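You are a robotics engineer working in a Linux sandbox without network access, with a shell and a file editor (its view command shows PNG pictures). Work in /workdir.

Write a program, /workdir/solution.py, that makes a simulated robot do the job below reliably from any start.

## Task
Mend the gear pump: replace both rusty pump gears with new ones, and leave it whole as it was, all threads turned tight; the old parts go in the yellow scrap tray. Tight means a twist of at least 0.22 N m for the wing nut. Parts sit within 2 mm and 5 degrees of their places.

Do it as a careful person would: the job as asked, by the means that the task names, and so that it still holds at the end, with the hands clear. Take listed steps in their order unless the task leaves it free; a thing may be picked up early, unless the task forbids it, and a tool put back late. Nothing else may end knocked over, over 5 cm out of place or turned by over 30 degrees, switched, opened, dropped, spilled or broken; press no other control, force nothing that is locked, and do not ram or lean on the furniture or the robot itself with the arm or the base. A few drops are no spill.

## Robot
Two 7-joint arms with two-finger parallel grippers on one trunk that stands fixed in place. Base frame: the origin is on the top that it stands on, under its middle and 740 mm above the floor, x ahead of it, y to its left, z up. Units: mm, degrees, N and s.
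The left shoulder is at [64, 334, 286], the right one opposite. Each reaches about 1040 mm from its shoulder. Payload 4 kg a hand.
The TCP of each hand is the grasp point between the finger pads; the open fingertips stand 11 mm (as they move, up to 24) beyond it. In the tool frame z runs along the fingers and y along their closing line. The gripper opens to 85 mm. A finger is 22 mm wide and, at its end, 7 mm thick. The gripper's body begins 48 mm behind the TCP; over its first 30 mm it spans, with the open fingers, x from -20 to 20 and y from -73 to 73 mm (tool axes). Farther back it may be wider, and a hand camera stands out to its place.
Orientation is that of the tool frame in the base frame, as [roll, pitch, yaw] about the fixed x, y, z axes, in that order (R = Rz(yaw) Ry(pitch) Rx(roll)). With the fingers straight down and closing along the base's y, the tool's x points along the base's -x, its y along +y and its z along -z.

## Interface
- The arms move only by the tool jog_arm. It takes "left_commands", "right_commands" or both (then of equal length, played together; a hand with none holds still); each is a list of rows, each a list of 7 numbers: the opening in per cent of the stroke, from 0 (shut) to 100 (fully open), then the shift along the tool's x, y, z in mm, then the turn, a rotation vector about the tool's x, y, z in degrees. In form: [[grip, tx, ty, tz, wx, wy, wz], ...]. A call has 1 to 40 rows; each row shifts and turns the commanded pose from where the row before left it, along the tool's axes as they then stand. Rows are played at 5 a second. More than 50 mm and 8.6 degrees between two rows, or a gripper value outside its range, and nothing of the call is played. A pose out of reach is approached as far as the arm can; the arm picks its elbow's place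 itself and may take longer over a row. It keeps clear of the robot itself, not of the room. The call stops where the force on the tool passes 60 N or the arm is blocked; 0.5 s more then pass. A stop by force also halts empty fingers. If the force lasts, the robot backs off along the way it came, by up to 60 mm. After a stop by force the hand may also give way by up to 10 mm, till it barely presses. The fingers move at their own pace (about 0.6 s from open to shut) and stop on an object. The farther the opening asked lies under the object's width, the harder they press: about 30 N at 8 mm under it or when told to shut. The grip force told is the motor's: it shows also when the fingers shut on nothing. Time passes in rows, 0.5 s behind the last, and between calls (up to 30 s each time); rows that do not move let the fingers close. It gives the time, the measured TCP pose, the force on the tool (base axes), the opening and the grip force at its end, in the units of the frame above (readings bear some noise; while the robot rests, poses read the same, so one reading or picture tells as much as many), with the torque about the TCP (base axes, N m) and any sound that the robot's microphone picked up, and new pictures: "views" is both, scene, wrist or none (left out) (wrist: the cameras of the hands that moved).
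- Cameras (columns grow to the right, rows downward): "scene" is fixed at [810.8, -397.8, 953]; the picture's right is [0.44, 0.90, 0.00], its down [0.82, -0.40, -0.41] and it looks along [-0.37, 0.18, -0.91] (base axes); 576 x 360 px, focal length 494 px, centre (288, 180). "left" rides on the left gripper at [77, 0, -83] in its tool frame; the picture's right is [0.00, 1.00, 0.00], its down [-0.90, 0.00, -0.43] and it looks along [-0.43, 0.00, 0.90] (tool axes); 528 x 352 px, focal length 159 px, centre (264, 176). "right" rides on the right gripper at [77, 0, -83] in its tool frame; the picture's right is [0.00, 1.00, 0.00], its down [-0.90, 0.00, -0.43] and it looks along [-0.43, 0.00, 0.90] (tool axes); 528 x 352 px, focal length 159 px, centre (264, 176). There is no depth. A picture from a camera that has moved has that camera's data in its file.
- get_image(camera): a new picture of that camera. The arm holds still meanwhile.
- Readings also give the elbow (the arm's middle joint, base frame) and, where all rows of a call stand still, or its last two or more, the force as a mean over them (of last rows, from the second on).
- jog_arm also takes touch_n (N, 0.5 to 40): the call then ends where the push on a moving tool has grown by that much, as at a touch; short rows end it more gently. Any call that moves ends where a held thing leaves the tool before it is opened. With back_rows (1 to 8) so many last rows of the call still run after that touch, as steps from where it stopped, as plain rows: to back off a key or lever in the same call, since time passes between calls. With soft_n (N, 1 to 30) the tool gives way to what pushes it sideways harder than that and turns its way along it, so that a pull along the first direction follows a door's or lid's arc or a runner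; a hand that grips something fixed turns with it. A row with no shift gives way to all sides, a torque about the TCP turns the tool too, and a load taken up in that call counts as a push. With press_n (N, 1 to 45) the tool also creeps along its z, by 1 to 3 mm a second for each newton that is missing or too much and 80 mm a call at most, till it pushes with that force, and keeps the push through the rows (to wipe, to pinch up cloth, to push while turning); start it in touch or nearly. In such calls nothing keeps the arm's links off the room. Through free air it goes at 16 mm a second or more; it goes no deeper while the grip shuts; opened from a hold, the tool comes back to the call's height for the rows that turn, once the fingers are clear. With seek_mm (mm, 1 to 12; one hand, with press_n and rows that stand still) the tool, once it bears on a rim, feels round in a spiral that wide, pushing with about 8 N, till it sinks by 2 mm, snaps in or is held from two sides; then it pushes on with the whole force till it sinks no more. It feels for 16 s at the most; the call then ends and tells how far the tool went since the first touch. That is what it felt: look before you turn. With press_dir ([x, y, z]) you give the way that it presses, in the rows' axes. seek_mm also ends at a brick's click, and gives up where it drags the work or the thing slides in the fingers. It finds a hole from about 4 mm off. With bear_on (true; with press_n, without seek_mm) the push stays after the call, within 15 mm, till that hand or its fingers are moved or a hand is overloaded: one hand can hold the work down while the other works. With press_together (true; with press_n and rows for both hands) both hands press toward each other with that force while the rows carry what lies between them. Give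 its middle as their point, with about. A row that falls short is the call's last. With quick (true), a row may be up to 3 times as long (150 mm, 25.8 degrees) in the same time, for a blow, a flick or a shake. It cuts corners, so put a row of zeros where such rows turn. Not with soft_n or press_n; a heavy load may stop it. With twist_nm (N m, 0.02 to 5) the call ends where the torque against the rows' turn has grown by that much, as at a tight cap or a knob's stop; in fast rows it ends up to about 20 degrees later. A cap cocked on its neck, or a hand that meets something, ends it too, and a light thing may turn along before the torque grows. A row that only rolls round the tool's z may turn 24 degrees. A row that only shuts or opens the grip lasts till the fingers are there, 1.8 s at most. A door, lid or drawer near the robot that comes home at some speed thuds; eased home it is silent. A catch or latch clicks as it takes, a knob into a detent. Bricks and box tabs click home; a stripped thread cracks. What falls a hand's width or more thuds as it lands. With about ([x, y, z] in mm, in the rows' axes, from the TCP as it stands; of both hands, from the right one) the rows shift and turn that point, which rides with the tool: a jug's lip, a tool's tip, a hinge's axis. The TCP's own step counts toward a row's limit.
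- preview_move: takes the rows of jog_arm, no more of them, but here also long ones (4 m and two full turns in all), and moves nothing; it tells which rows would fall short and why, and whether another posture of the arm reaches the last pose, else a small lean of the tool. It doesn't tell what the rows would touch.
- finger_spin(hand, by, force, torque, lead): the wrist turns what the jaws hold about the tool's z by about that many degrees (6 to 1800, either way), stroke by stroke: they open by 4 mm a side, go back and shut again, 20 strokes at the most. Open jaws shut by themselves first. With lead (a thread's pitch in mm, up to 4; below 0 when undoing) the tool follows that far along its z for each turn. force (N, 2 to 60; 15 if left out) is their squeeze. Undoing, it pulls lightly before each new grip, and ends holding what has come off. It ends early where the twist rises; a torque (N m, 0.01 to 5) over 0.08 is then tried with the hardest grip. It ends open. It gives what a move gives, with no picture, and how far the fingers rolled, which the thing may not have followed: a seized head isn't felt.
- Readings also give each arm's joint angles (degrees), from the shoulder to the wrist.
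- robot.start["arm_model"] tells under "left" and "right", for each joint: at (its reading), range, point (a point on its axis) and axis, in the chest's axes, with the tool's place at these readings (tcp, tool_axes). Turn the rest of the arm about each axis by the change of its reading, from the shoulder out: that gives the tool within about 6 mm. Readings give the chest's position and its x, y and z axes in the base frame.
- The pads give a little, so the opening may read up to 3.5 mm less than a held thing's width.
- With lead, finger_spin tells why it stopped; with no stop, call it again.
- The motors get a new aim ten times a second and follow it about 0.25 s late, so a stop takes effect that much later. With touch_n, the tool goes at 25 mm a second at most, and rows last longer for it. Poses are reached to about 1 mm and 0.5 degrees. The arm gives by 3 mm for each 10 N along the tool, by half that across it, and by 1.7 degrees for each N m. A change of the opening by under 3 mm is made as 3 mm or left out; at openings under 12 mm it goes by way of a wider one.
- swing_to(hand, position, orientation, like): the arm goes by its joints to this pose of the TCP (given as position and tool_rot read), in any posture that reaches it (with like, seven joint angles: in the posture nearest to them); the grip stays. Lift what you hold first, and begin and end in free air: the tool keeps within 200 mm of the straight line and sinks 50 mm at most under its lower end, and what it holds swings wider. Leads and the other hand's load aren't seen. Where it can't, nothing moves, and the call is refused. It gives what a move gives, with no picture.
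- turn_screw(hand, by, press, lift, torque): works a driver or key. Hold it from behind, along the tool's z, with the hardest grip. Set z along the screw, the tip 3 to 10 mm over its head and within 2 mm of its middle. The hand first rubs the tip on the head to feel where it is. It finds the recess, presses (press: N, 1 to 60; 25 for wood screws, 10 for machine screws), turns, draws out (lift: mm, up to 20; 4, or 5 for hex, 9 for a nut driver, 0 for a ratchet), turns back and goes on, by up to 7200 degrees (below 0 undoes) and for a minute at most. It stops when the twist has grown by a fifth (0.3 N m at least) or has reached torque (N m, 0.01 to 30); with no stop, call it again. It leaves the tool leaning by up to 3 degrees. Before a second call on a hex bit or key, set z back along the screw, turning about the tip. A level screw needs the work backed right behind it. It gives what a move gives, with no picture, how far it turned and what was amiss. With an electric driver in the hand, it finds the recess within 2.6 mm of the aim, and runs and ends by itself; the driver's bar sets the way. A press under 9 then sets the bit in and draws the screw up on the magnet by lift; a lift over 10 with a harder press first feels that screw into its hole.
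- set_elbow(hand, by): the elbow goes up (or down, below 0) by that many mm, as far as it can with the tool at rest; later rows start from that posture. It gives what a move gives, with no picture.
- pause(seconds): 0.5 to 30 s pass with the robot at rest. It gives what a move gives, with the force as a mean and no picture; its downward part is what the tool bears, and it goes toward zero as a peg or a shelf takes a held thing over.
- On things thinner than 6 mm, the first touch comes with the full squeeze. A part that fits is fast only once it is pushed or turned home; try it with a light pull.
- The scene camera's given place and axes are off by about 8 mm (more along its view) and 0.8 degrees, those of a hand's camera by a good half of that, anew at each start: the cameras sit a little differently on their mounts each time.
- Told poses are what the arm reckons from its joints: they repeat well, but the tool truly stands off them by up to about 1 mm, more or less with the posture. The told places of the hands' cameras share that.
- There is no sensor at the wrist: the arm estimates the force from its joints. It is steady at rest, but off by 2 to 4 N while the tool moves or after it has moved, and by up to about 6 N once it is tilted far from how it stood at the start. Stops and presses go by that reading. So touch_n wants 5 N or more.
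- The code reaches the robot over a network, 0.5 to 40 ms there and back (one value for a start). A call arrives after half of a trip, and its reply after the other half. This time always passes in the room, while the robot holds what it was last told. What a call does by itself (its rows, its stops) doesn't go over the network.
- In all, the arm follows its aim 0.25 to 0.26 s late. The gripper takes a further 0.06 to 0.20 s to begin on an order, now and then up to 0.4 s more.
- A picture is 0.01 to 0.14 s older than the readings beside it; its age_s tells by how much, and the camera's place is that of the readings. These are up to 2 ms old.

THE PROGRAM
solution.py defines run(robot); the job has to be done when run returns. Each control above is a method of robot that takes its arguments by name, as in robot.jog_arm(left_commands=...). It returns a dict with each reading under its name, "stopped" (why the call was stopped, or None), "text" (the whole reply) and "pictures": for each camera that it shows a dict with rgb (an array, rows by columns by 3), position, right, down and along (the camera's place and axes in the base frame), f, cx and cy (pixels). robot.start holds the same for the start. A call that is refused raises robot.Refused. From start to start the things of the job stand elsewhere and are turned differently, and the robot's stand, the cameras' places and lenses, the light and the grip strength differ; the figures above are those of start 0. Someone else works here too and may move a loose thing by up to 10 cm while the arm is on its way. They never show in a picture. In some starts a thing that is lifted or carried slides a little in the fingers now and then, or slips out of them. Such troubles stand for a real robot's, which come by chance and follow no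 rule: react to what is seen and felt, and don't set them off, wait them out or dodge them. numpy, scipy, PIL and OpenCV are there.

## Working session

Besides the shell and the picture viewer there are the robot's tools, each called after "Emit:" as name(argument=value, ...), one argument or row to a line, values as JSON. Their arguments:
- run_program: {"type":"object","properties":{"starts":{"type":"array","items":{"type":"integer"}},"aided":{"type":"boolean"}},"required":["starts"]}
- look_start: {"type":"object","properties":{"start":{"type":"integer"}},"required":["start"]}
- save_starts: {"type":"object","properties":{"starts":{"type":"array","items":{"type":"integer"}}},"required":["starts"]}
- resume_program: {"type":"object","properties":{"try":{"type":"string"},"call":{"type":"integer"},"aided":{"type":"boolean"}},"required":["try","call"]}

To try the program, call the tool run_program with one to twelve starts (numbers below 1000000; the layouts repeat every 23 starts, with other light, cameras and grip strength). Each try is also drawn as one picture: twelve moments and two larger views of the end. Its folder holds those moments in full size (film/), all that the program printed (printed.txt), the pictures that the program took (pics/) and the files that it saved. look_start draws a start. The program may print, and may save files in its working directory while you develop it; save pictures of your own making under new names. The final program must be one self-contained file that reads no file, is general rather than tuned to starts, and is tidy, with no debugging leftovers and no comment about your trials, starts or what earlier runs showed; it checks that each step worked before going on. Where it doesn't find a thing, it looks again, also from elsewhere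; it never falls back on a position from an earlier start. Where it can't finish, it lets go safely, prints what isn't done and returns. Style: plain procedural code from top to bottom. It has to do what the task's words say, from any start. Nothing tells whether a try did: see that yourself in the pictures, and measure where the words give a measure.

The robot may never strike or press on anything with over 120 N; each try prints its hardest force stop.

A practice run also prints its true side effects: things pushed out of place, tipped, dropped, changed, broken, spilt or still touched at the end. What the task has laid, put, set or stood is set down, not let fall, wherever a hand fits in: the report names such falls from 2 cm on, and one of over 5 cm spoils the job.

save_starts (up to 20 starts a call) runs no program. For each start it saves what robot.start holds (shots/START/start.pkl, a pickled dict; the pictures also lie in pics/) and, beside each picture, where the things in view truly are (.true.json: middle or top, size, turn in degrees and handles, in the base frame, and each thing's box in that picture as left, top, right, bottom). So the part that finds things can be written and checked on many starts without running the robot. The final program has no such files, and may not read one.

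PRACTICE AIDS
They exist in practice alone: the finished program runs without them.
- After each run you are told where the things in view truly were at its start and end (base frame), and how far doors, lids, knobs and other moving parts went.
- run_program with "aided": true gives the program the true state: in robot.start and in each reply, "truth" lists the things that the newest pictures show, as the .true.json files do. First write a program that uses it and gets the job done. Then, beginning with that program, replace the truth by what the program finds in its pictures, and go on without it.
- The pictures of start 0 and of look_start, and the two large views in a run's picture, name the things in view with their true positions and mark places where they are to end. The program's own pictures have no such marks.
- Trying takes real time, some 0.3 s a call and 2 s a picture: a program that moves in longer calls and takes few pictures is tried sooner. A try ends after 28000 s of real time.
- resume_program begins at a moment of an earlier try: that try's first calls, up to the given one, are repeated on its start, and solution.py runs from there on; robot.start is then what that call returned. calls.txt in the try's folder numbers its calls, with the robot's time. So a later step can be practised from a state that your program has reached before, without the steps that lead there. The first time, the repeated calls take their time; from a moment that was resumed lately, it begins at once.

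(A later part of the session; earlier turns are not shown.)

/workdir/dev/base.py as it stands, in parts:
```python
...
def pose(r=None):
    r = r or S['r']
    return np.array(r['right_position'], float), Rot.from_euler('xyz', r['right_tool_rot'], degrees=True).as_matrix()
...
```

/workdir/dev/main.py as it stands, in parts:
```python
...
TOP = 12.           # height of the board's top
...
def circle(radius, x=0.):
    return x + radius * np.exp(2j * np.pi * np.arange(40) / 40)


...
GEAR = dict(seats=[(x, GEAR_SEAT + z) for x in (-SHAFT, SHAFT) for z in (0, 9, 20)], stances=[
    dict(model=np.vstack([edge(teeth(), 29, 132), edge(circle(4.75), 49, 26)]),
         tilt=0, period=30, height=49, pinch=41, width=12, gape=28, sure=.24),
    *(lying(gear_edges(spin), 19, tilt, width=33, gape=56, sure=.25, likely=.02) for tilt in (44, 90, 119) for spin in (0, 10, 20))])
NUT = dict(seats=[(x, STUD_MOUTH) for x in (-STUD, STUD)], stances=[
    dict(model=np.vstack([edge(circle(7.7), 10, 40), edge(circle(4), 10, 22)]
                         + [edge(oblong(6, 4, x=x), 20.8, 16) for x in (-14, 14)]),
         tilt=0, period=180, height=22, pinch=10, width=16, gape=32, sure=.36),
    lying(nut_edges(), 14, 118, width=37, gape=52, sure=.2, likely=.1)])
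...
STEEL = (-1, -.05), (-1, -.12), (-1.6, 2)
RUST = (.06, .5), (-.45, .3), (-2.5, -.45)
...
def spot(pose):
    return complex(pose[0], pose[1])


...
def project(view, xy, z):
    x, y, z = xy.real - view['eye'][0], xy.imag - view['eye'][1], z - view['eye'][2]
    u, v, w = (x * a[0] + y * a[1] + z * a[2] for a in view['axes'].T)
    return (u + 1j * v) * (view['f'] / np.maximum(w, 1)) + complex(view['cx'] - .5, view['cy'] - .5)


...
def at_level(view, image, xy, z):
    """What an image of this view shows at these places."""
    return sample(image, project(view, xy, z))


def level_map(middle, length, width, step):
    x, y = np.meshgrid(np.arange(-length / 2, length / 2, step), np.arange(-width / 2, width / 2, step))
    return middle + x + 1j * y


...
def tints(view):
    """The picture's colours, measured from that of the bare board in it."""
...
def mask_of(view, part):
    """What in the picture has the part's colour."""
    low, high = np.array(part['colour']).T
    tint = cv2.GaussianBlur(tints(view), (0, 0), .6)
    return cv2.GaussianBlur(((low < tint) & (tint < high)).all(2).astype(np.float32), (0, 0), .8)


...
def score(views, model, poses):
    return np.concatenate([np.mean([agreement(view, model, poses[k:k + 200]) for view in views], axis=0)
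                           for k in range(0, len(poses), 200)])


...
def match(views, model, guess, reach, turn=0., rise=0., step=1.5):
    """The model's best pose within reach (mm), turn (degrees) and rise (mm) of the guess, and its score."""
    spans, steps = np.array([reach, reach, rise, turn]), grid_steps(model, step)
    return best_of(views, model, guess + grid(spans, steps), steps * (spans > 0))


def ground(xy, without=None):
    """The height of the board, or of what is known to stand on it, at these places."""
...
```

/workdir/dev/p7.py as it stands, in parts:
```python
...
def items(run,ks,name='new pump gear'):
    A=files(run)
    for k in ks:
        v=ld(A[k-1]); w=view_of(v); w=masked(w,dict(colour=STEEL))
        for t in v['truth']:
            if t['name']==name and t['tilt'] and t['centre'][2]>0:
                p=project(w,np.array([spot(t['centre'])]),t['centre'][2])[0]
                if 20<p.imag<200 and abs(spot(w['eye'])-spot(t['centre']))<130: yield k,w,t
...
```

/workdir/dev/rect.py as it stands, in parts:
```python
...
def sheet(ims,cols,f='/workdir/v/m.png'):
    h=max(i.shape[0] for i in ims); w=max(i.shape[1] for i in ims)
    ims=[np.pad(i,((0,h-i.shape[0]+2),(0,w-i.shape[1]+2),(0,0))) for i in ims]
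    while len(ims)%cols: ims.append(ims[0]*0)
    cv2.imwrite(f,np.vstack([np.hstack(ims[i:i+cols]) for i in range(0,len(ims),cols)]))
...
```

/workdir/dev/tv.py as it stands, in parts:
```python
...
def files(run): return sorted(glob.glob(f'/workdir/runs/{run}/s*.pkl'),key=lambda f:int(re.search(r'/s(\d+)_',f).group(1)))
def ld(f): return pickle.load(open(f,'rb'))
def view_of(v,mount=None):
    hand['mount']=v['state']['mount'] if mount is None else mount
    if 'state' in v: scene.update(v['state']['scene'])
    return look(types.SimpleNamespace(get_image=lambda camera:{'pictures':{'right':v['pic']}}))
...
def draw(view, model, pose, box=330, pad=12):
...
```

View /workdir/v/m.png

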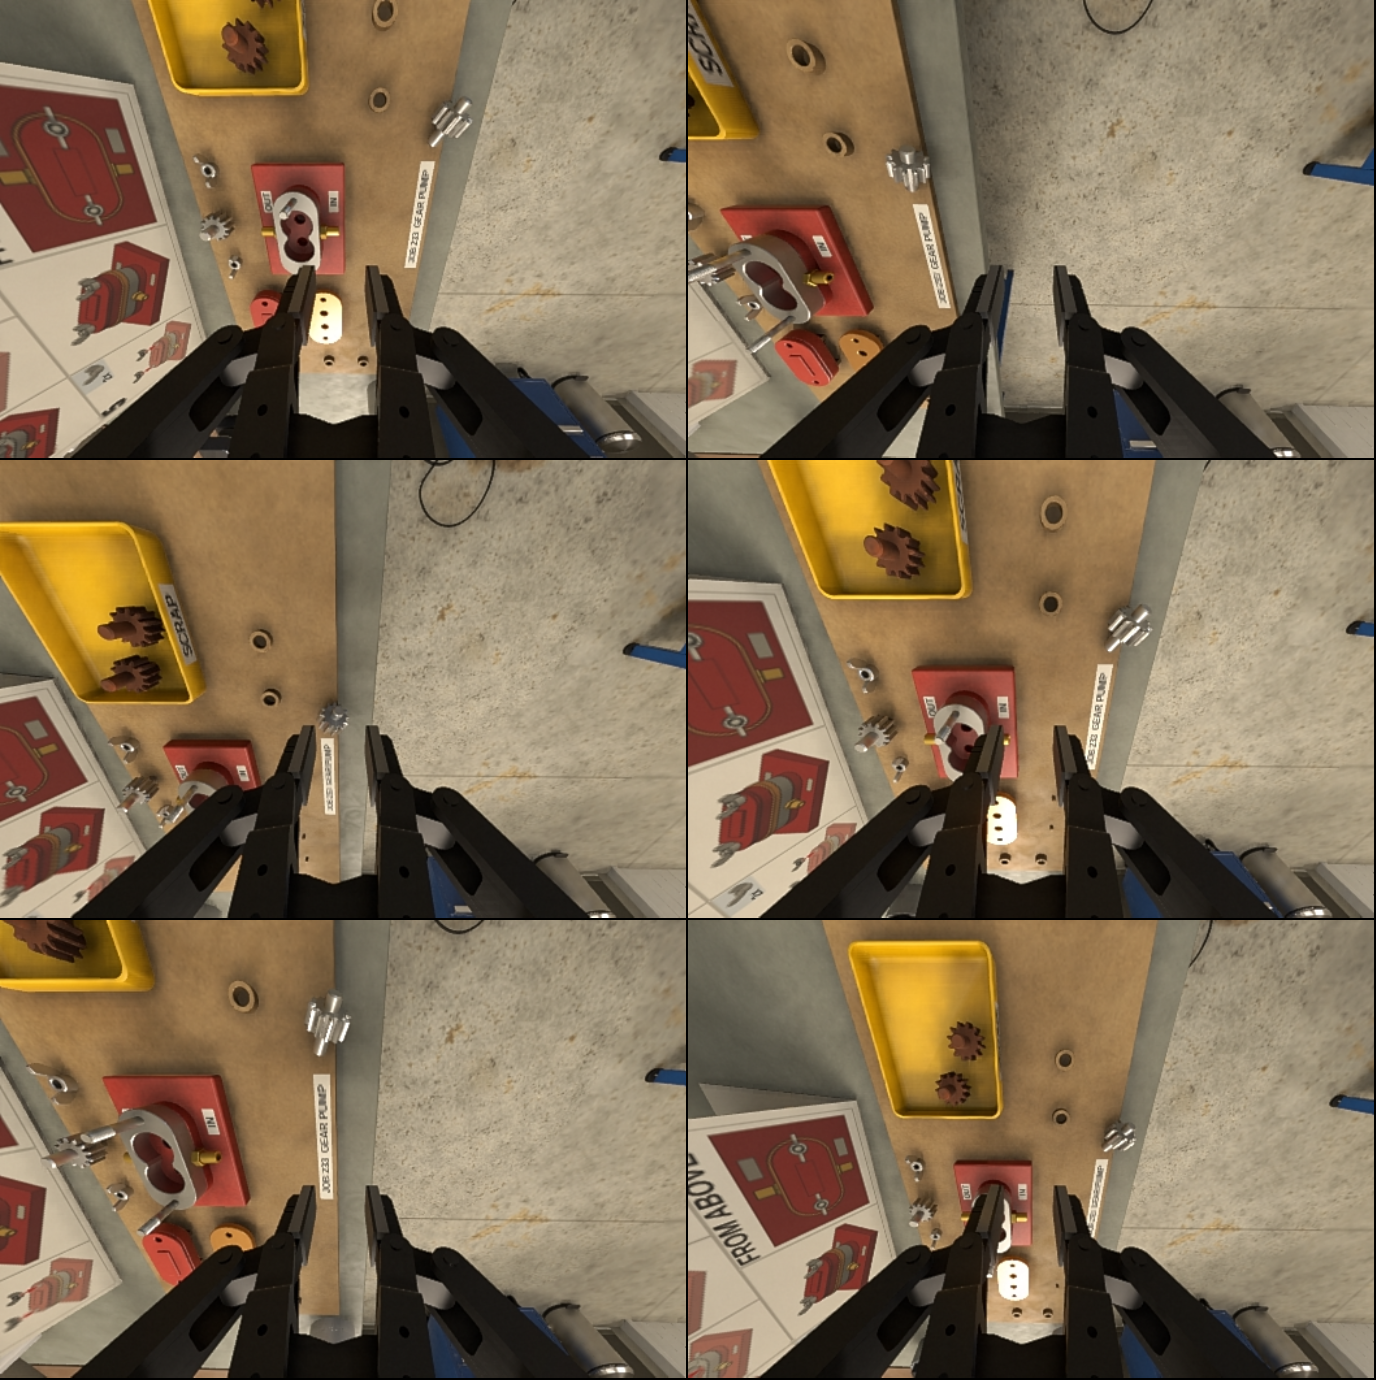

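```bash
cd /workdir/dev && cat > p15.py <<'E'
from tv import *
def ring(run,k,part):
    A=files(run); vs=[]
    for j in range(k-3,k+1):
        v=ld(A[j-1]); w=view_of(v)
        vs.append(dict(w,mask=cv2.dilate(mask_of(w,part),np.ones((3,3)))))
    return vs,v['truth']
def relief(vs,pose):
    xy=level_map(spot(pose),30,30,1.)
    g=np.array([cv2.GaussianBlur(at_level(v,np.log(v['rgb'][...,1]+np.float32(20)),xy,pose[2]),(0,0),1.5) for v in vs])
    g-=g.mean((1,2),keepdims=True)
    return g.var(0).mean()/g.var()
def ex(vs,part,xy):
    t0=time.process_time()
    r=[(st,*match(vs,st['model'],np.r_[xy.real,xy.imag,z,0],16,180,step=2.7)) for st in part['stances'][1:] for z in np.unique(ground(xy+circle(16)))]
    b=max(r,key=lambda f:f[2]); pose=b[1]
    backdrop = np.mean([at_level(view, view['mask'], spot(pose) + circle(38)[None], pose[2]) for view in vs])
    e=[score([{k:x for k,x in v.items() if k!='mask'}],b[0]['model'],b[1][None])[0] for v in vs]
    return f"{b[0]['tilt']:3d} {b[1][0]:4.0f} {b[1][1]:4.0f} {b[1][2]:3.0f} tot {b[2]:5.2f} back {backdrop:.2f} edge {np.mean(e):.2f} min {min(e):.2f} relief {relief(vs,pose):.2f} {time.process_time()-t0:.0f}s"
G=dict(GEAR,colour=STEEL); N=dict(NUT,colour=STEEL); R=dict(GEAR,colour=RUST)
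if __name__=='__main__':
  for run,k,part,pl in (('021_start4',21,G,[603-353j]),('021_start4',13,G,[467-327j]),('021_start4',43,G,[415-327j]),('021_start4',9,G,[515-171j]),('021_start4',13,N,[467-327j]),('020_start4',13,N,[423-58j,440-30j,475-145j]),('020_start4',28,G,[374-87j,411-78j,400-30j]),('020_start4',36,G,[558-291j,520-325j,615-273j]),('020_start4',46,G,[539-265j,475-222j]),('020_start4',67,R,[630-229j,615-273j])):
    V,T=ring(run,k,part)
    for xy in pl:
        t=min([t for t in T if t['name'].endswith(('gear','nut'))],key=lambda t:abs(spot(t['centre'])-xy))
        print(run[:3],k,xy,ex(V,part,xy), (t['name'],t['centre'],t['tilt']) if abs(spot(t['centre'])-xy)<25 else '-',flush=True)
E
python p15.py
```

```text
021 21 (603-353j) 119  589 -355  12 tot  0.11 back 0.66 edge 0.12 min -0.02 relief 0.69 4s ('new pump gear', [589.0, -339.0, 29.0], 119)
021 13 (467-327j)  90  474 -341  12 tot  0.12 back 0.65 edge 0.18 min 0.01 relief 0.09 2s -
021 43 (415-327j)  90  427 -338  12 tot  0.11 back 0.52 edge 0.21 min -0.06 relief 0.07 2s -
021 9 (515-171j)  90  518 -184  28 tot -0.02 back 0.29 edge 0.21 min 0.07 relief 0.81 4s -
021 13 (467-327j) 118  482 -343  12 tot  0.06 back 0.64 edge 0.10 min 0.08 relief 0.12 0s -
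020 13 (423-58j) 118  424  -55  12 tot  0.30 back 0.44 edge 0.35 min 0.26 relief 0.72 0s ('wing nut', [423.0, -58.0, 19.0], 118)
020 13 (440-30j) 118  457  -28   0 tot  0.06 back 0.74 edge 0.06 min 0.05 relief 0.16 0s -
020 13 (475-145j) 118  458 -162  60 tot -0.20 back 0.23 edge 0.05 min 0.03 relief 0.63 0s -
020 28 (374-87j) 119  379  -86  12 tot  0.07 back 0.02 edge 0.17 min 0.09 relief 0.75 4s ('new pump gear', [374.0, -87.0, 29.0], 119)
020 28 (411-78j)  90  393  -83  12 tot -0.09 back 0.23 edge 0.16 min 0.02 relief 0.70 2s -
020 28 (400-30j) 119  402  -16  12 tot  0.14 back 0.74 edge 0.14 min -0.02 relief 0.28 4s -
020 36 (558-291j)  44  557 -294  12 tot  0.10 back 0.13 edge 0.18 min 0.12 relief 0.79 2s ('new pump gear', [558.0, -291.0, 33.0], 45)
020 36 (520-325j)  90  516 -337  12 tot  0.07 back 0.59 edge 0.16 min 0.04 relief 0.57 2s -
020 36 (615-273j) 119  627 -264  12 tot -0.35 back 0.00 edge 0.15 min 0.08 relief 0.82 2s -
020 46 (539-265j) 119  543 -265  12 tot  0.07 back 0.01 edge 0.17 min 0.10 relief 0.70 2s ('new pump gear', [539.0, -265.0, 29.0], 119)
020 46 (475-222j)  90  492 -206  12 tot -0.10 back 0.19 edge 0.21 min -0.00 relief 0.53 6s -
020 67 (630-229j) 119  628 -228  12 tot  0.20 back 0.04 edge 0.25 min 0.19 relief 0.63 2s ('rusty pump gear', [630.0, -229.0, 29.0], 119)
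020 67 (615-273j) 119  623 -256  12 tot -0.25 back 0.20 edge 0.11 min 0.08 relief 0.59 2s -
```

```bash
cd /workdir/dev && cat > p16.py <<'E'
from tv import *
def standing_out(view, others, xy, thr=.12):
    corners = xy + 50 * 1j ** np.arange(4)
    def pix(v, z): return project(v, corners, z).view(float).reshape(4, 2).astype(np.float32)
    mine = tints(view)[..., 2]
    gaps = []
    for z in (0, TOP):
        w = [cv2.warpPerspective(tints(o)[..., 2], cv2.getPerspectiveTransform(pix(o, z), pix(view, z)), mine.shape[::-1]) for o in others]
        gaps.append(np.median([cv2.GaussianBlur(np.abs(cv2.GaussianBlur(mine - x, (0, 0), 1.5)), (0, 0), 1.5) for x in w], axis=0))
    return np.clip(np.min(gaps, axis=0) / thr - .7, 0, 1)
def ring(run,k,part,xy):
    A=files(run); vs=[]
    for j in range(k-3,k+1):
        v=ld(A[j-1]); vs.append(view_of(v))
    return [dict(w,mask=cv2.dilate(mask_of(w,part)*standing_out(w,[o for o in vs if o is not w],xy),np.ones((3,3)))) for w in vs],v['truth']
def ex(vs,part,xy):
    t0=time.process_time()
    r=[(st,*match(vs,st['model'],np.r_[xy.real,xy.imag,z,0],20,180,step=3)) for st in part['stances'][1:] for z in np.unique(ground(xy+circle(16)))]
    b=max(r,key=lambda f:f[2]); pose=b[1]
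    e=[score([{k:x for k,x in v.items() if k!='mask'}],b[0]['model'],b[1][None])[0] for v in vs]
    for v in vs[:4]:
        ims.append(draw(v,b[0]['model'],pose,150)); ims.append(draw(dict(v,rgb=np.dstack([v['mask']*255]*3).astype(np.uint8)),b[0]['model'],pose,150))
    return f"{b[0]['tilt']:3d} {b[1][0]:4.0f} {b[1][1]:4.0f} {b[1][2]:3.0f} tot {b[2]:5.2f} edge {np.mean(e):.2f} min {min(e):.2f} {time.process_time()-t0:.0f}s"
G=dict(GEAR,colour=STEEL); N=dict(NUT,colour=STEEL); R=dict(GEAR,colour=RUST); ims=[]
if __name__=='__main__':
  for run,k,part,pl in (('021_start4',21,G,[603-353j]),('021_start4',13,G,[467-327j]),('021_start4',43,G,[415-327j]),('021_start4',9,G,[515-171j]),('021_start4',13,N,[467-327j]),('020_start4',13,N,[423-58j,440-30j,475-145j]),('020_start4',28,G,[374-87j,400-30j]),('020_start4',36,G,[558-291j,520-325j]),('020_start4',46,G,[539-265j,475-222j]),('020_start4',67,R,[630-229j])):
    for xy in pl:
        V,T=ring(run,k,part,xy)
        t=min([t for t in T if t['name'].endswith(('gear','nut'))],key=lambda t:abs(spot(t['centre'])-xy))
        n=len(ims); print(run[:3],k,xy,ex(V,part,xy), (t['name'],t['centre'],t['tilt']) if abs(spot(t['centre'])-xy)<25 else '-',flush=True)
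        if abs(spot(t['centre'])-xy)>25 and k!=13: del ims[n:]
  sheet(ims,8)
E
python p16.py
```

```text
021 21 (603-353j)  44  585 -342   0 tot  0.05 edge 0.12 min 0.05 4s ('new pump gear', [589.0, -339.0, 29.0], 119)
021 13 (467-327j)  90  445 -349  12 tot -0.14 edge 0.20 min 0.04 2s -
021 43 (415-327j)  90  393 -350  12 tot -0.20 edge 0.09 min 0.00 2s -
021 9 (515-171j)  90  518 -184  28 tot -0.02 edge 0.21 min 0.07 4s -
021 13 (467-327j) 118  452 -344  12 tot -0.24 edge 0.05 min 0.00 0s -
020 13 (423-58j) 118  424  -55  12 tot  0.15 edge 0.35 min 0.27 0s ('wing nut', [423.0, -58.0, 19.0], 118)
020 13 (440-30j) 118  424  -53  12 tot -0.06 edge 0.14 min 0.10 0s -
020 13 (475-145j) 118  453 -164  60 tot -0.17 edge 0.04 min -0.02 0s -
020 28 (374-87j) 119  379  -86  12 tot  0.05 edge 0.17 min 0.10 4s ('new pump gear', [374.0, -87.0, 29.0], 119)
020 28 (400-30j) 119  413  -11   0 tot -0.29 edge 0.16 min -0.01 4s -
020 36 (558-291j)  44  557 -294  12 tot -0.07 edge 0.17 min 0.12 2s ('new pump gear', [558.0, -291.0, 33.0], 45)
020 36 (520-325j)  90  519 -337  12 tot -0.15 edge 0.16 min 0.03 2s -
020 46 (539-265j) 119  543 -265  12 tot  0.03 edge 0.17 min 0.10 2s ('new pump gear', [539.0, -265.0, 29.0], 119)
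020 46 (475-222j)  90  497 -215  12 tot -0.09 edge 0.23 min 0.06 6s -
020 67 (630-229j) 119  628 -228  12 tot  0.17 edge 0.25 min 0.19 2s ('rusty pump gear', [630.0, -229.0, 29.0], 119)
```

View /workdir/v/m.png

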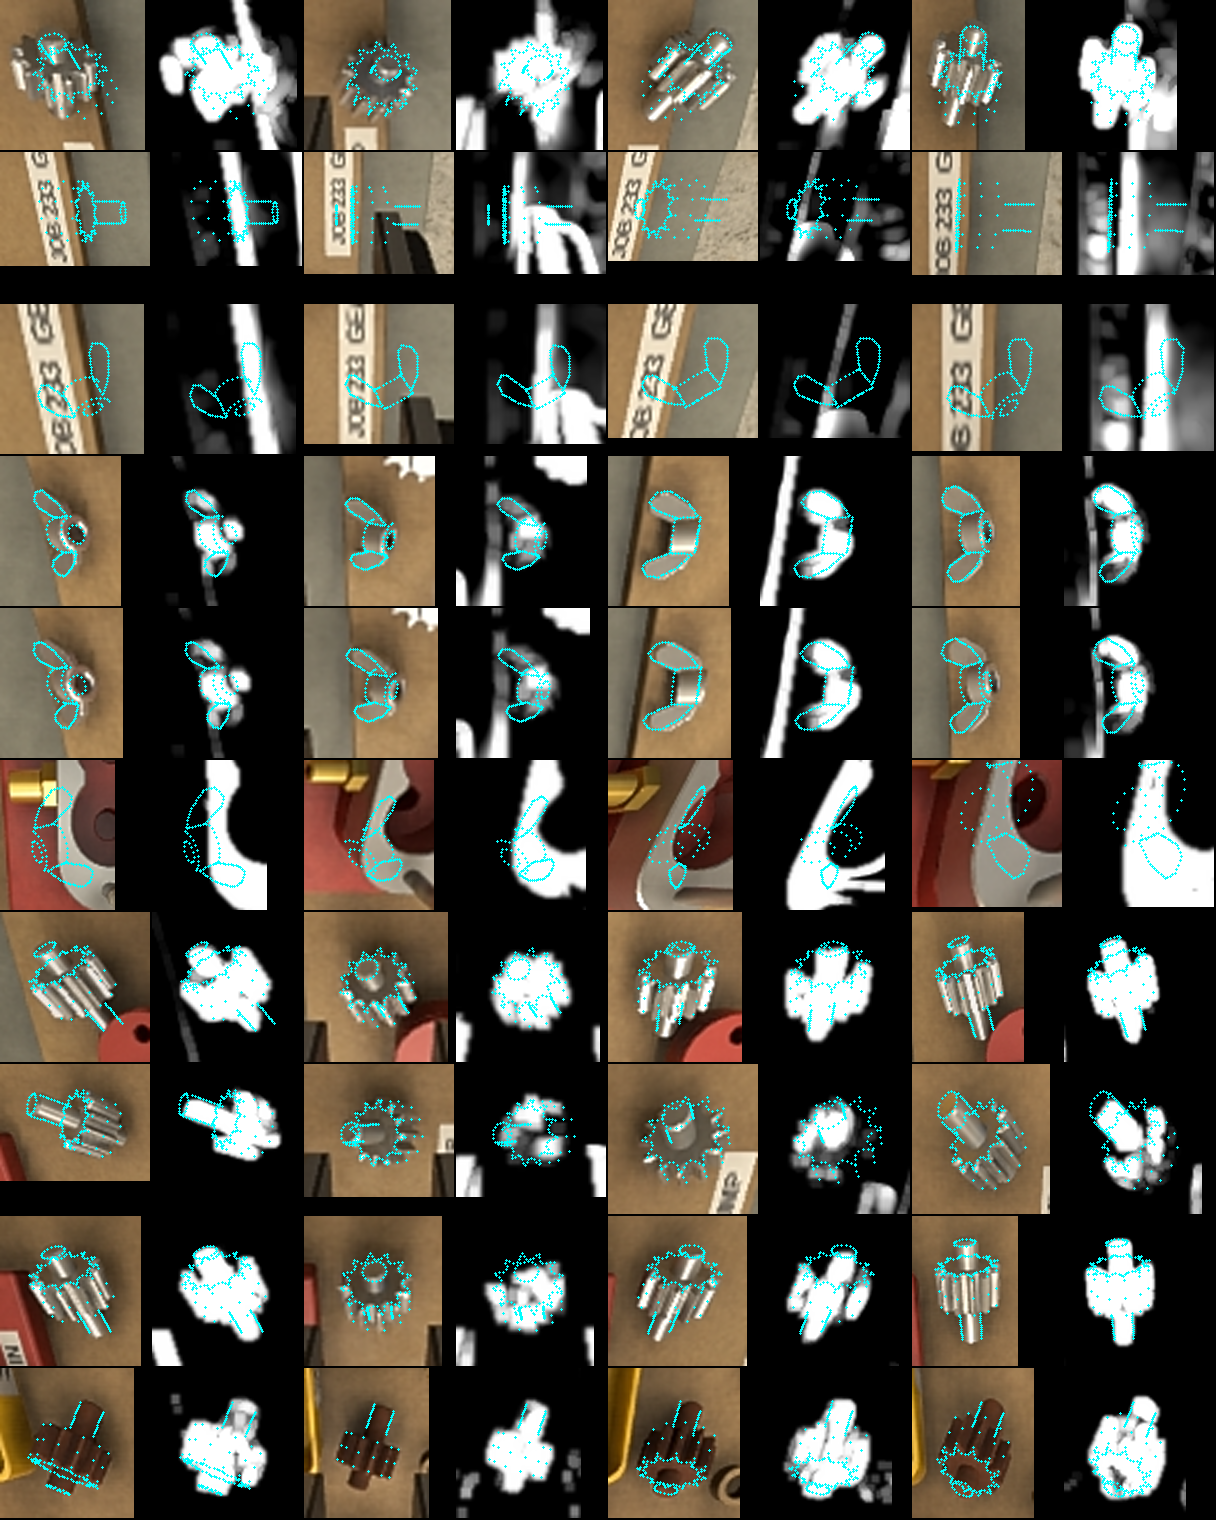

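```bash
cd /workdir/dev && python - <<'E'
import re
s=open('p16.py').read()
s=s.replace("mine = tints(view)[..., 2]","mine = tints(view)").replace("tints(o)[..., 2], cv2","tints(o), cv2").replace("mine.shape[::-1]","mine.shape[1::-1]")
s=s.replace("cv2.GaussianBlur(np.abs(cv2.GaussianBlur(mine - x, (0, 0), 1.5)), (0, 0), 1.5)","cv2.GaussianBlur(np.abs(cv2.GaussianBlur(mine - x, (0, 0), 1.5)) @ np.float32([2,2,.7]), (0, 0), 2)").replace("thr=.12","thr=.2")
s=s.replace("""    b=max(r,key=lambda f:f[2]); pose=b[1]
""","""    b=max(r,key=lambda f:f[2]); pose=b[1]
    if xy==603-353j:
        for f in r: print(f[0]['tilt'],f[1],round(f[2],2))
""")
open('p16.py','w').write(s)
E
python p16.py
```

```text
44 [ 586.08 -340.37    0.    160.95] 0.05
44 [ 591.33 -341.21   12.    147.47] -0.01
44 [ 585.12 -340.55    0.    163.34] 0.04
44 [ 590.67 -342.08   12.    169.15] 0.02
44 [ 585.   -342.47    0.    167.95] 0.05
44 [ 592.17 -341.48   12.    165.56] 0.02
90 [ 582.57 -340.25    0.    156.89] 0.05
90 [ 585.48 -338.3    12.    159.99] 0.0
90 [ 582.57 -338.21    0.    159.99] 0.05
90 [ 582.87 -337.61   12.    149.38] 0.02
90 [ 582.24 -341.9     0.    161.3 ] 0.05
90 [ 585.06 -339.65   12.    163.23] 0.02
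119 [ 592.68 -339.92    0.    -23.13] 0.01
119 [ 593.7  -341.99   12.    -24.81] 0.05
119 [ 591.42 -344.27    0.    -36.05] 0.0
119 [ 593.25 -339.77   12.    -27.07] 0.08
119 [ 594.12 -339.68    0.    -21.31] 0.01
119 [ 592.2  -341.     12.    -22.91] 0.07
021 21 (603-353j) 119  593 -340  12 tot  0.08 edge 0.17 min 0.11 4s ('new pump gear', [589.0, -339.0, 29.0], 119)
021 13 (467-327j)  90  445 -343  12 tot -0.21 edge 0.18 min -0.03 2s -
021 43 (415-327j) 119  418 -334  12 tot -0.26 edge 0.21 min 0.08 2s -
021 9 (515-171j)  90  518 -184  28 tot -0.02 edge 0.21 min 0.07 4s -
021 13 (467-327j) 118  452 -344  12 tot -0.31 edge 0.05 min 0.00 0s -
020 13 (423-58j) 118  424  -55  12 tot  0.26 edge 0.35 min 0.27 0s ('wing nut', [423.0, -58.0, 19.0], 118)
020 13 (440-30j) 118  423  -53  12 tot  0.02 edge 0.12 min 0.05 0s -
020 13 (475-145j) 118  453 -164  60 tot -0.17 edge 0.04 min -0.02 0s -
020 28 (374-87j) 119  379  -86  12 tot  0.07 edge 0.17 min 0.10 4s ('new pump gear', [374.0, -87.0, 29.0], 119)
020 28 (400-30j)  90  379  -53   0 tot -0.28 edge 0.08 min 0.03 4s -
020 36 (558-291j)  44  557 -294  12 tot  0.07 edge 0.17 min 0.12 2s ('new pump gear', [558.0, -291.0, 33.0], 45)
020 36 (520-325j)  90  503 -345  12 tot -0.18 edge 0.18 min 0.01 2s -
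020 46 (539-265j) 119  543 -265  12 tot  0.07 edge 0.17 min 0.10 2s ('new pump gear', [539.0, -265.0, 29.0], 119)
020 46 (475-222j)  90  497 -215  12 tot -0.09 edge 0.23 min 0.06 6s -
020 67 (630-229j) 119  628 -228  12 tot  0.20 edge 0.25 min 0.19 2s ('rusty pump gear', [630.0, -229.0, 29.0], 119)
```

```bash
cd /workdir && awk '$1>600 && $1<730' runs/021_start4/log.txt | grep -v "gear  *\[" | cut -c1-330 | head -20; cat runs/021_start4/printed.txt | head; cd dev; python - <<'E'
from tv import *
A=files('021_start4')
for k in list(range(44,53))+[57,58,63,64,65,66]:
    v=ld(A[k-1]); print(k,A[k-1].split('/')[-1][5:-4],v['state']['aim'],np.round(v['r']['right_joint angles']),np.round(v['r']['right_elbow']))
E
```

```text
 609.8 s043 EXAMINE (415-327j) 90 [ 427.3 -338.2   12.   181.5] 0.01 ([589.0, -339.0, 29.0], 119)
 653.5 s056 EXAMINE (439-327j) 90 [ 454.3 -338.7   12.   182.6] -0.01 ([589.0, -339.0, 29.0], 119)
 668.8 s062 EXAMINE (481-158j) 90 [ 491.4 -170.9   28.    89.8] -0.11 ([477.0, -79.0, 37.0], 0)
 678.4   jog travel-move [-22.5, -85.6, 146.2] [-0.4, -0.6, 0.4] 0.06 30.0 ["right hand out of reach, approached as far as the arm can: row 7 (row 7: the arm would meet the robot's body; short by 33.0 mm and 0.0 degrees)"]
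 686.0 s065 find_pump body O [ 475.8 -184.2   12.    -0.2] 0.69 err 0.8 -0.2 0.0 -0.2 
 727.2 s080 EXAMINE (513-164j) 90 [ 508.7 -172.9   60.   100. ] -0.15 ([477.0, -79.0, 37.0], 0)
new gear: the held thing left the tool
new gear: the arm fell short of its aim
new gear: the arm fell short of its aim
new gear: the arm fell short of its aim
new gear: the arm fell short of its aim
new gear: the arm fell short of its aim
new gear: the arm fell short of its aim
Not finished: the new gear could not be handled
t 1364.6
44 search-peer [ 499.26 -239.86  170.   -180.      0.      0.  ] [ 48.  35.  58.  98. -32.  66.  19.] [ 229. -153.  628.]
45 search-peer [ 669.25 -240.78  170.   -180.      0.      0.  ] [ 28.  53.  50.  57. -38.  84.  13.] [ 364. -176.  533.]
46 search-peer [ 329.26 -238.94  170.   -180.      0.      0.  ] [ 80.  13.  73. 126. -16.  51.   3.] [  86. -235.  695.]
47 search-peer [ 283.26 -238.02  170.      0.      0.      0.  ] [ 64.   0.  43. 132.   0.  48. 158.] [  69. -327.  707.]
48 search-peer [ 499.88 -124.86  170.   -180.      0.      0.  ] [ 64.  46.  71.  91. -44.  76.  13.] [203. -59. 574.]
49 search-peer [ 669.88 -125.78  170.   -180.      0.      0.  ] [ 38.  61.  63.  48. -51.  93.   4.] [ 358. -111.  487.]
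50 search-peer [ 329.88 -123.94  170.   -180.      0.      0.  ] [ 95.  34.  86. 118. -38.  65.   8.] [ 50. -89. 631.]
51 search-peer [ 283.88 -123.02  170.      0.      0.      0.  ] [ 78.  10.  42. 123.  -9.  49. 149.] [  83. -254.  699.]
52 search-peer [ 499.26 -239.86  170.   -180.      0.      0.  ] [ 56.  46.  79.  98. -46.  76.  32.] [239. -82. 575.]
57 search-peer [ 669.25 -240.78  170.   -180.      0.      0.  ] [ 32.  58.  68.  58. -52.  90.  19.] [ 370. -144.  500.]
58 search-peer [ 329.26 -238.94  170.   -180.      0.      0.  ] [ 87.  33.  99. 127. -36.  64.  32.] [ 85. -99. 637.]
63 search-peer [ 283.26 -238.02  170.      0.      0.      0.  ] [ 70.  -0.  49. 132.  -0.  48. 159.] [  68. -329.  707.]
64 examine-peer [ 179.85 -193.37  130.      0.      4.      0.  ] [ 79.   0.  36. 143.  -4.  40. 141.] [  68. -325.  707.]
65 find_pump-peer [ 414.   -184.03  130.   -180.16    0.      0.  ] [ 64.  32.  60. 114. -34.  54.  14.] [ 168. -130.  640.]
66 search-peer [ 499.26 -239.86  170.   -180.      0.      0.  ] [ 49.  35.  59.  98. -33.  66.  20.] [ 230. -150.  626.]
```

```bash
cd /workdir && grep -E " (gear|wing|plate|cover) " runs/018_start4/log.txt | cut -c1-150 | head -70; grep "==" runs/018_start4/log.txt
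```

```text
  42.1 s008 scan gear  [ 522.7 -226.4   28.     4.6] 0.14 err 177.7 -45.4 16.0 0.6 
  43.8 s009 scan gear  [ 714.9 -335.5   12.    21.9] 0.58 err -0.1 -0.5 0.0 -1.1 
  45.0 s010 scan gear  [ 715.8 -335.8   12.    21.9] 0.71 err 0.8 -0.8 0.0 -1.1 
  46.8 s011 scan gear  [ 517.6 -149.9   28.    14.2] 0.12 err 172.6 31.1 16.0 10.2 
  48.4 s012 scan gear  [ 814.5 -379.5    0.    12.2] 0.12 err 99.5 -44.5 -12.0 -10.8 
  51.0 s013 scan gear  [ 346.4 -181.    12.     2.9] 0.63 err 1.4 -0.0 0.0 -1.1 
  56.5 s014 scan gear  [ 345.7 -181.    12.     2.9] 0.66 err 0.7 -0.0 0.0 -1.1 
  58.7 s015 sight gear  [ 345.7 -181.    12.     2.7] 0.65 err 0.7 -0.0 0.0 -1.3 
  62.5 s016 pick gear  [ 345.2 -180.8   12.     2.7] 0.36 err 0.2 0.2 0.0 -1.3 
  82.3 LOWER new gear off [-0.1  0.3 -0.1] then [-0.1 -0.1] short 0.1 hold [ -0.2 -41.4  -0.4] F [-2.2 -0.8  0.2]
  87.2 s018 sight gear  [477.1 -78.7  12.   -0.1] 0.63 err 0.1 0.3 0.0 -0.1 
  87.2 == take_off wing nut
  88.4 s019 come_to_nut wing  [ 432.6 -183.3   86.     0.1] 0.59 err 0.6 -0.3 0.0 0.1 
 226.4 LOWER wing nut off [ 0.2 -0.1  0.1] then [ 0.3 -0.3] short 0.2 hold [  0. -10.   0.] F [-1.2  0.6  1.3]
 231.9 s022 sight wing  [411.7 -78.2  12.  -12.9] 0.68 err 0.7 -0.2 0.0 0.1 
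 231.9 == take_off wing nut
 233.3 s023 come_to_nut wing  [ 518.4 -183.5   86.    -0.5] 0.60 err 0.4 -0.5 0.0 -0.5 
 374.0 LOWER wing nut off [ 0.2  0.2 -0.2] then [-0.4 -0.2] short -0.7 hold [  0. -10.   0.] F [-1.   0.3  1.1]
 379.3 s026 sight wing  [542.4 -78.9  12.   10.3] 0.67 err 0.4 0.1 0.0 -0.7 
 400.6 LOWER cover off [ 0.4  0.8 -0.3] then [0.9 0.7] short -0.2 hold [-0.1 -7.5 -0.3] F [-0.3  0.  -2.6]
 410.4 s029 sight cover  [ 312.7 -118.9   22.    -1.1] 0.57 err 0.7 0.1 0.0 -1.1 
 435.5 LOWER wear plate off [0.1 0.3 0.2] then [-0.   0.1] short -0.4 hold [-0.1 -4.9 -0.1] F [-1.  -1.2 -2.9]
 445.4 s032 sight plate  [ 311.1 -203.1   22.    -0.2] 0.68 err 0.1 -0.1 0.0 -0.2 
 471.8 LOWER rusty gear off [-0.1  0.1  0.1] then [-0.1  0.4] short -0.0 hold [  0.8 -40.9   0. ] F [-1.8 -1.9 -0.5]
 476.8 s036 sight gear  [ 647.9 -151.1   16.    -1.7] 0.33 err 0.9 -0.1 0.0 -2.7 
 499.8 LOWER rusty gear off [ 0.  -0.2  0.1] then [0.6 0. ] short 0.0 hold [  0.5 -40.6  -0.4] F [-0.2 -1.7 -0.3]
 505.8 s040 sight gear  [ 692.2 -171.    16.   -16.4] 0.35 err 0.2 -0.0 0.0 -1.4 
 510.4 s042 sight gear  [ 715.7 -335.8   12.    22.2] 0.71 err 0.7 -0.8 0.0 -0.8 
 515.7 s043 pick gear  [ 715.5 -335.4   12.    22.2] 0.63 err 0.5 -0.4 0.0 -0.8 
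 526.8 s044 check_hold gear  [ 460.  -183.6  115.  -180.1] 0.26 err -0.0 0.4 1.0 -0.1 
 536.4 LOWER new gear off [ 0.2 -0.5  0. ] then [-0.2 -0.2] short -0.2 hold [ -0.8 -41.3   0.1] F [-1.  -0.6  1. ]
 541.2 s045 fit gear  [ 461.  -183.7   31.     0. ] 0.68 err 1.0 -0.7 0.0 -1.0 
 543.4 s047 sight gear  [477.6 -79.   12.   -0.6] 0.62 err 0.6 -0.0 0.0 -0.6 
 547.1 s048 pick gear  [477.6 -78.8  12.   -0.6] 0.62 err 0.6 0.2 0.0 -0.6 
 557.1 s049 check_hold gear  [ 490.2 -183.4  114.2 -165. ] 0.17 err 0.2 -0.4 0.2 -1.0 tilt 1 
 566.7 LOWER new gear off [-0.8  0.1  0.1] then [-0.2  0.1] short -0.2 hold [  0.3 -41.2   0.2] F [-1.  -0.8 -0.6]
 571.4 s050 fit gear  [ 490.6 -184.    31.    14.9] 0.78 err 0.6 0.0 0.0 -1.1 
 577.8 s052 sight plate  [ 311.2 -203.2   22.    -0.3] 0.68 err 0.2 -0.2 0.0 -0.3 
 582.8 s053 pick plate  [ 311.3 -203.3   22.    -0.3] 0.54 err 0.3 -0.3 0.0 -0.3 
 593.7 s054 check_hold plate  [ 475.7 -184.1  113.     0.1] 0.50 err 0.7 -0.1 -0.0 0.1 
 602.6 LOWER wear plate off [-0.3 -0.7 -0.2] then [0.  0.3] short 0.49 hold [-0.2 -4.2  0.3] F [-0.6 -0.4 -2.6]
 611.5 s055 fit plate  [ 475.1 -183.9   60.    -0.5] 0.56 err 0.1 0.1 0.0 -0.5 
 617.9 s057 sight cover  [ 312.7 -118.8   22.    -0.9] 0.56 err 0.7 0.2 0.0 -0.9 
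 622.4 s058 pick cover  [ 312.9 -118.7   22.    -0.9] 0.56 err 0.9 0.3 0.0 -0.9 
 633.9 s059 check_hold cover  [ 476.1 -184.2  112.9   -0.4] 0.56 err 1.1 -0.2 0.9 -0.4 
 642.0 LOWER cover off [-0.5  1.  -0.1] then [-0.   0.6] short 0.5 hold [ 0.  -7.8 -0.2] F [-0.8 -1.1 -3.2]
 651.2 s060 fit cover  [ 476.1 -183.3   68.    -0.9] 0.45 err 1.1 -0.3 0.0 -0.9 
 651.2 == put_in wing nut
 653.6 s062 sight wing  [411.6 -78.2  12.  -12.6] 0.67 err 0.6 -0.2 0.0 0.4 
 658.4 s063 pick wing  [411.2 -78.   12.  -12.6] 0.66 err 0.2 0.0 0.0 0.4 
 668.4 s064 check_hold wing  [ 433.7 -184.2  115.7 -179.9] 0.61 err 0.7 -0.2 0.7 0.1 
 673.7 LOWER wing nut off [ 0.1 -0.  -0.3] then [-0.4 -0. ] short 0.1 hold [  0.1 -10.5   0.1] F [-1.2 -0.8 -0.5]
 677.0 s065 fit wing  [ 432.2 -183.7   93.5    0.2] 0.57 err 0.2 0.3 -0.5 -0.8 
 677.0 == screw_on wing nut
 678.4 s066 come_to_nut wing  [ 432.1 -184.    93.5    0.2] 0.57 err 0.1 0.0 -0.5 -0.8 
 839.4 s068 screw_on wing  [ 433.4 -183.4   87.5  -40.5] 0.60 err 1.4 0.6 1.5 -0.5 
 839.4 == put_in wing nut
 842.3 s070 sight wing  [542.9 -78.3  12.   10.8] 0.67 err 0.9 -0.3 0.0 -0.2 
 848.0 s071 pick wing  [542.3 -78.3  12.   10.8] 0.65 err 0.3 -0.3 0.0 -0.2 
 858.0 s072 check_hold wing  [ 519.1 -184.4  115.1 -180.1] 0.45 err 1.1 -0.4 1.1 -0.1 
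 863.5 LOWER wing nut off [-0.2  0.7  0.4] then [0.  0.4] short 0.5 hold [ 0.1 -9.9 -0. ] F [-1.8 -1.3  0. ]
 868.0 s073 fit wing  [ 519.3 -183.4   93.5    1. ] 0.62 err 1.3 -0.4 -0.5 -1.0 
 868.0 == screw_on wing nut
 869.4 s074 come_to_nut wing  [ 519.1 -183.7   93.5    0.8] 0.63 err 1.1 -0.7 -0.5 -1.2 
1032.4 s076 screw_on wing  [ 519.3 -183.8   84.6  -39.3] 0.60 err 1.3 0.2 -1.4 -0.3 
  36.6 == search new gear
  45.0 == search new gear
  56.5 == take_off new gear
  87.2 == take_off wing nut
 231.9 == take_off wing nut
 379.3 == take_off cover
 410.4 == take_off wear plate
 445.4 == throw_out rusty gear
 476.8 == throw_out rusty gear
 505.8 == put_in new gear
 541.2 == put_in new gear
 571.4 == put_in wear plate
 611.5 == put_in cover
 651.2 == put_in wing nut
 677.0 == screw_on wing nut
 839.4 == put_in wing nut
 868.0 == screw_on wing nut
```

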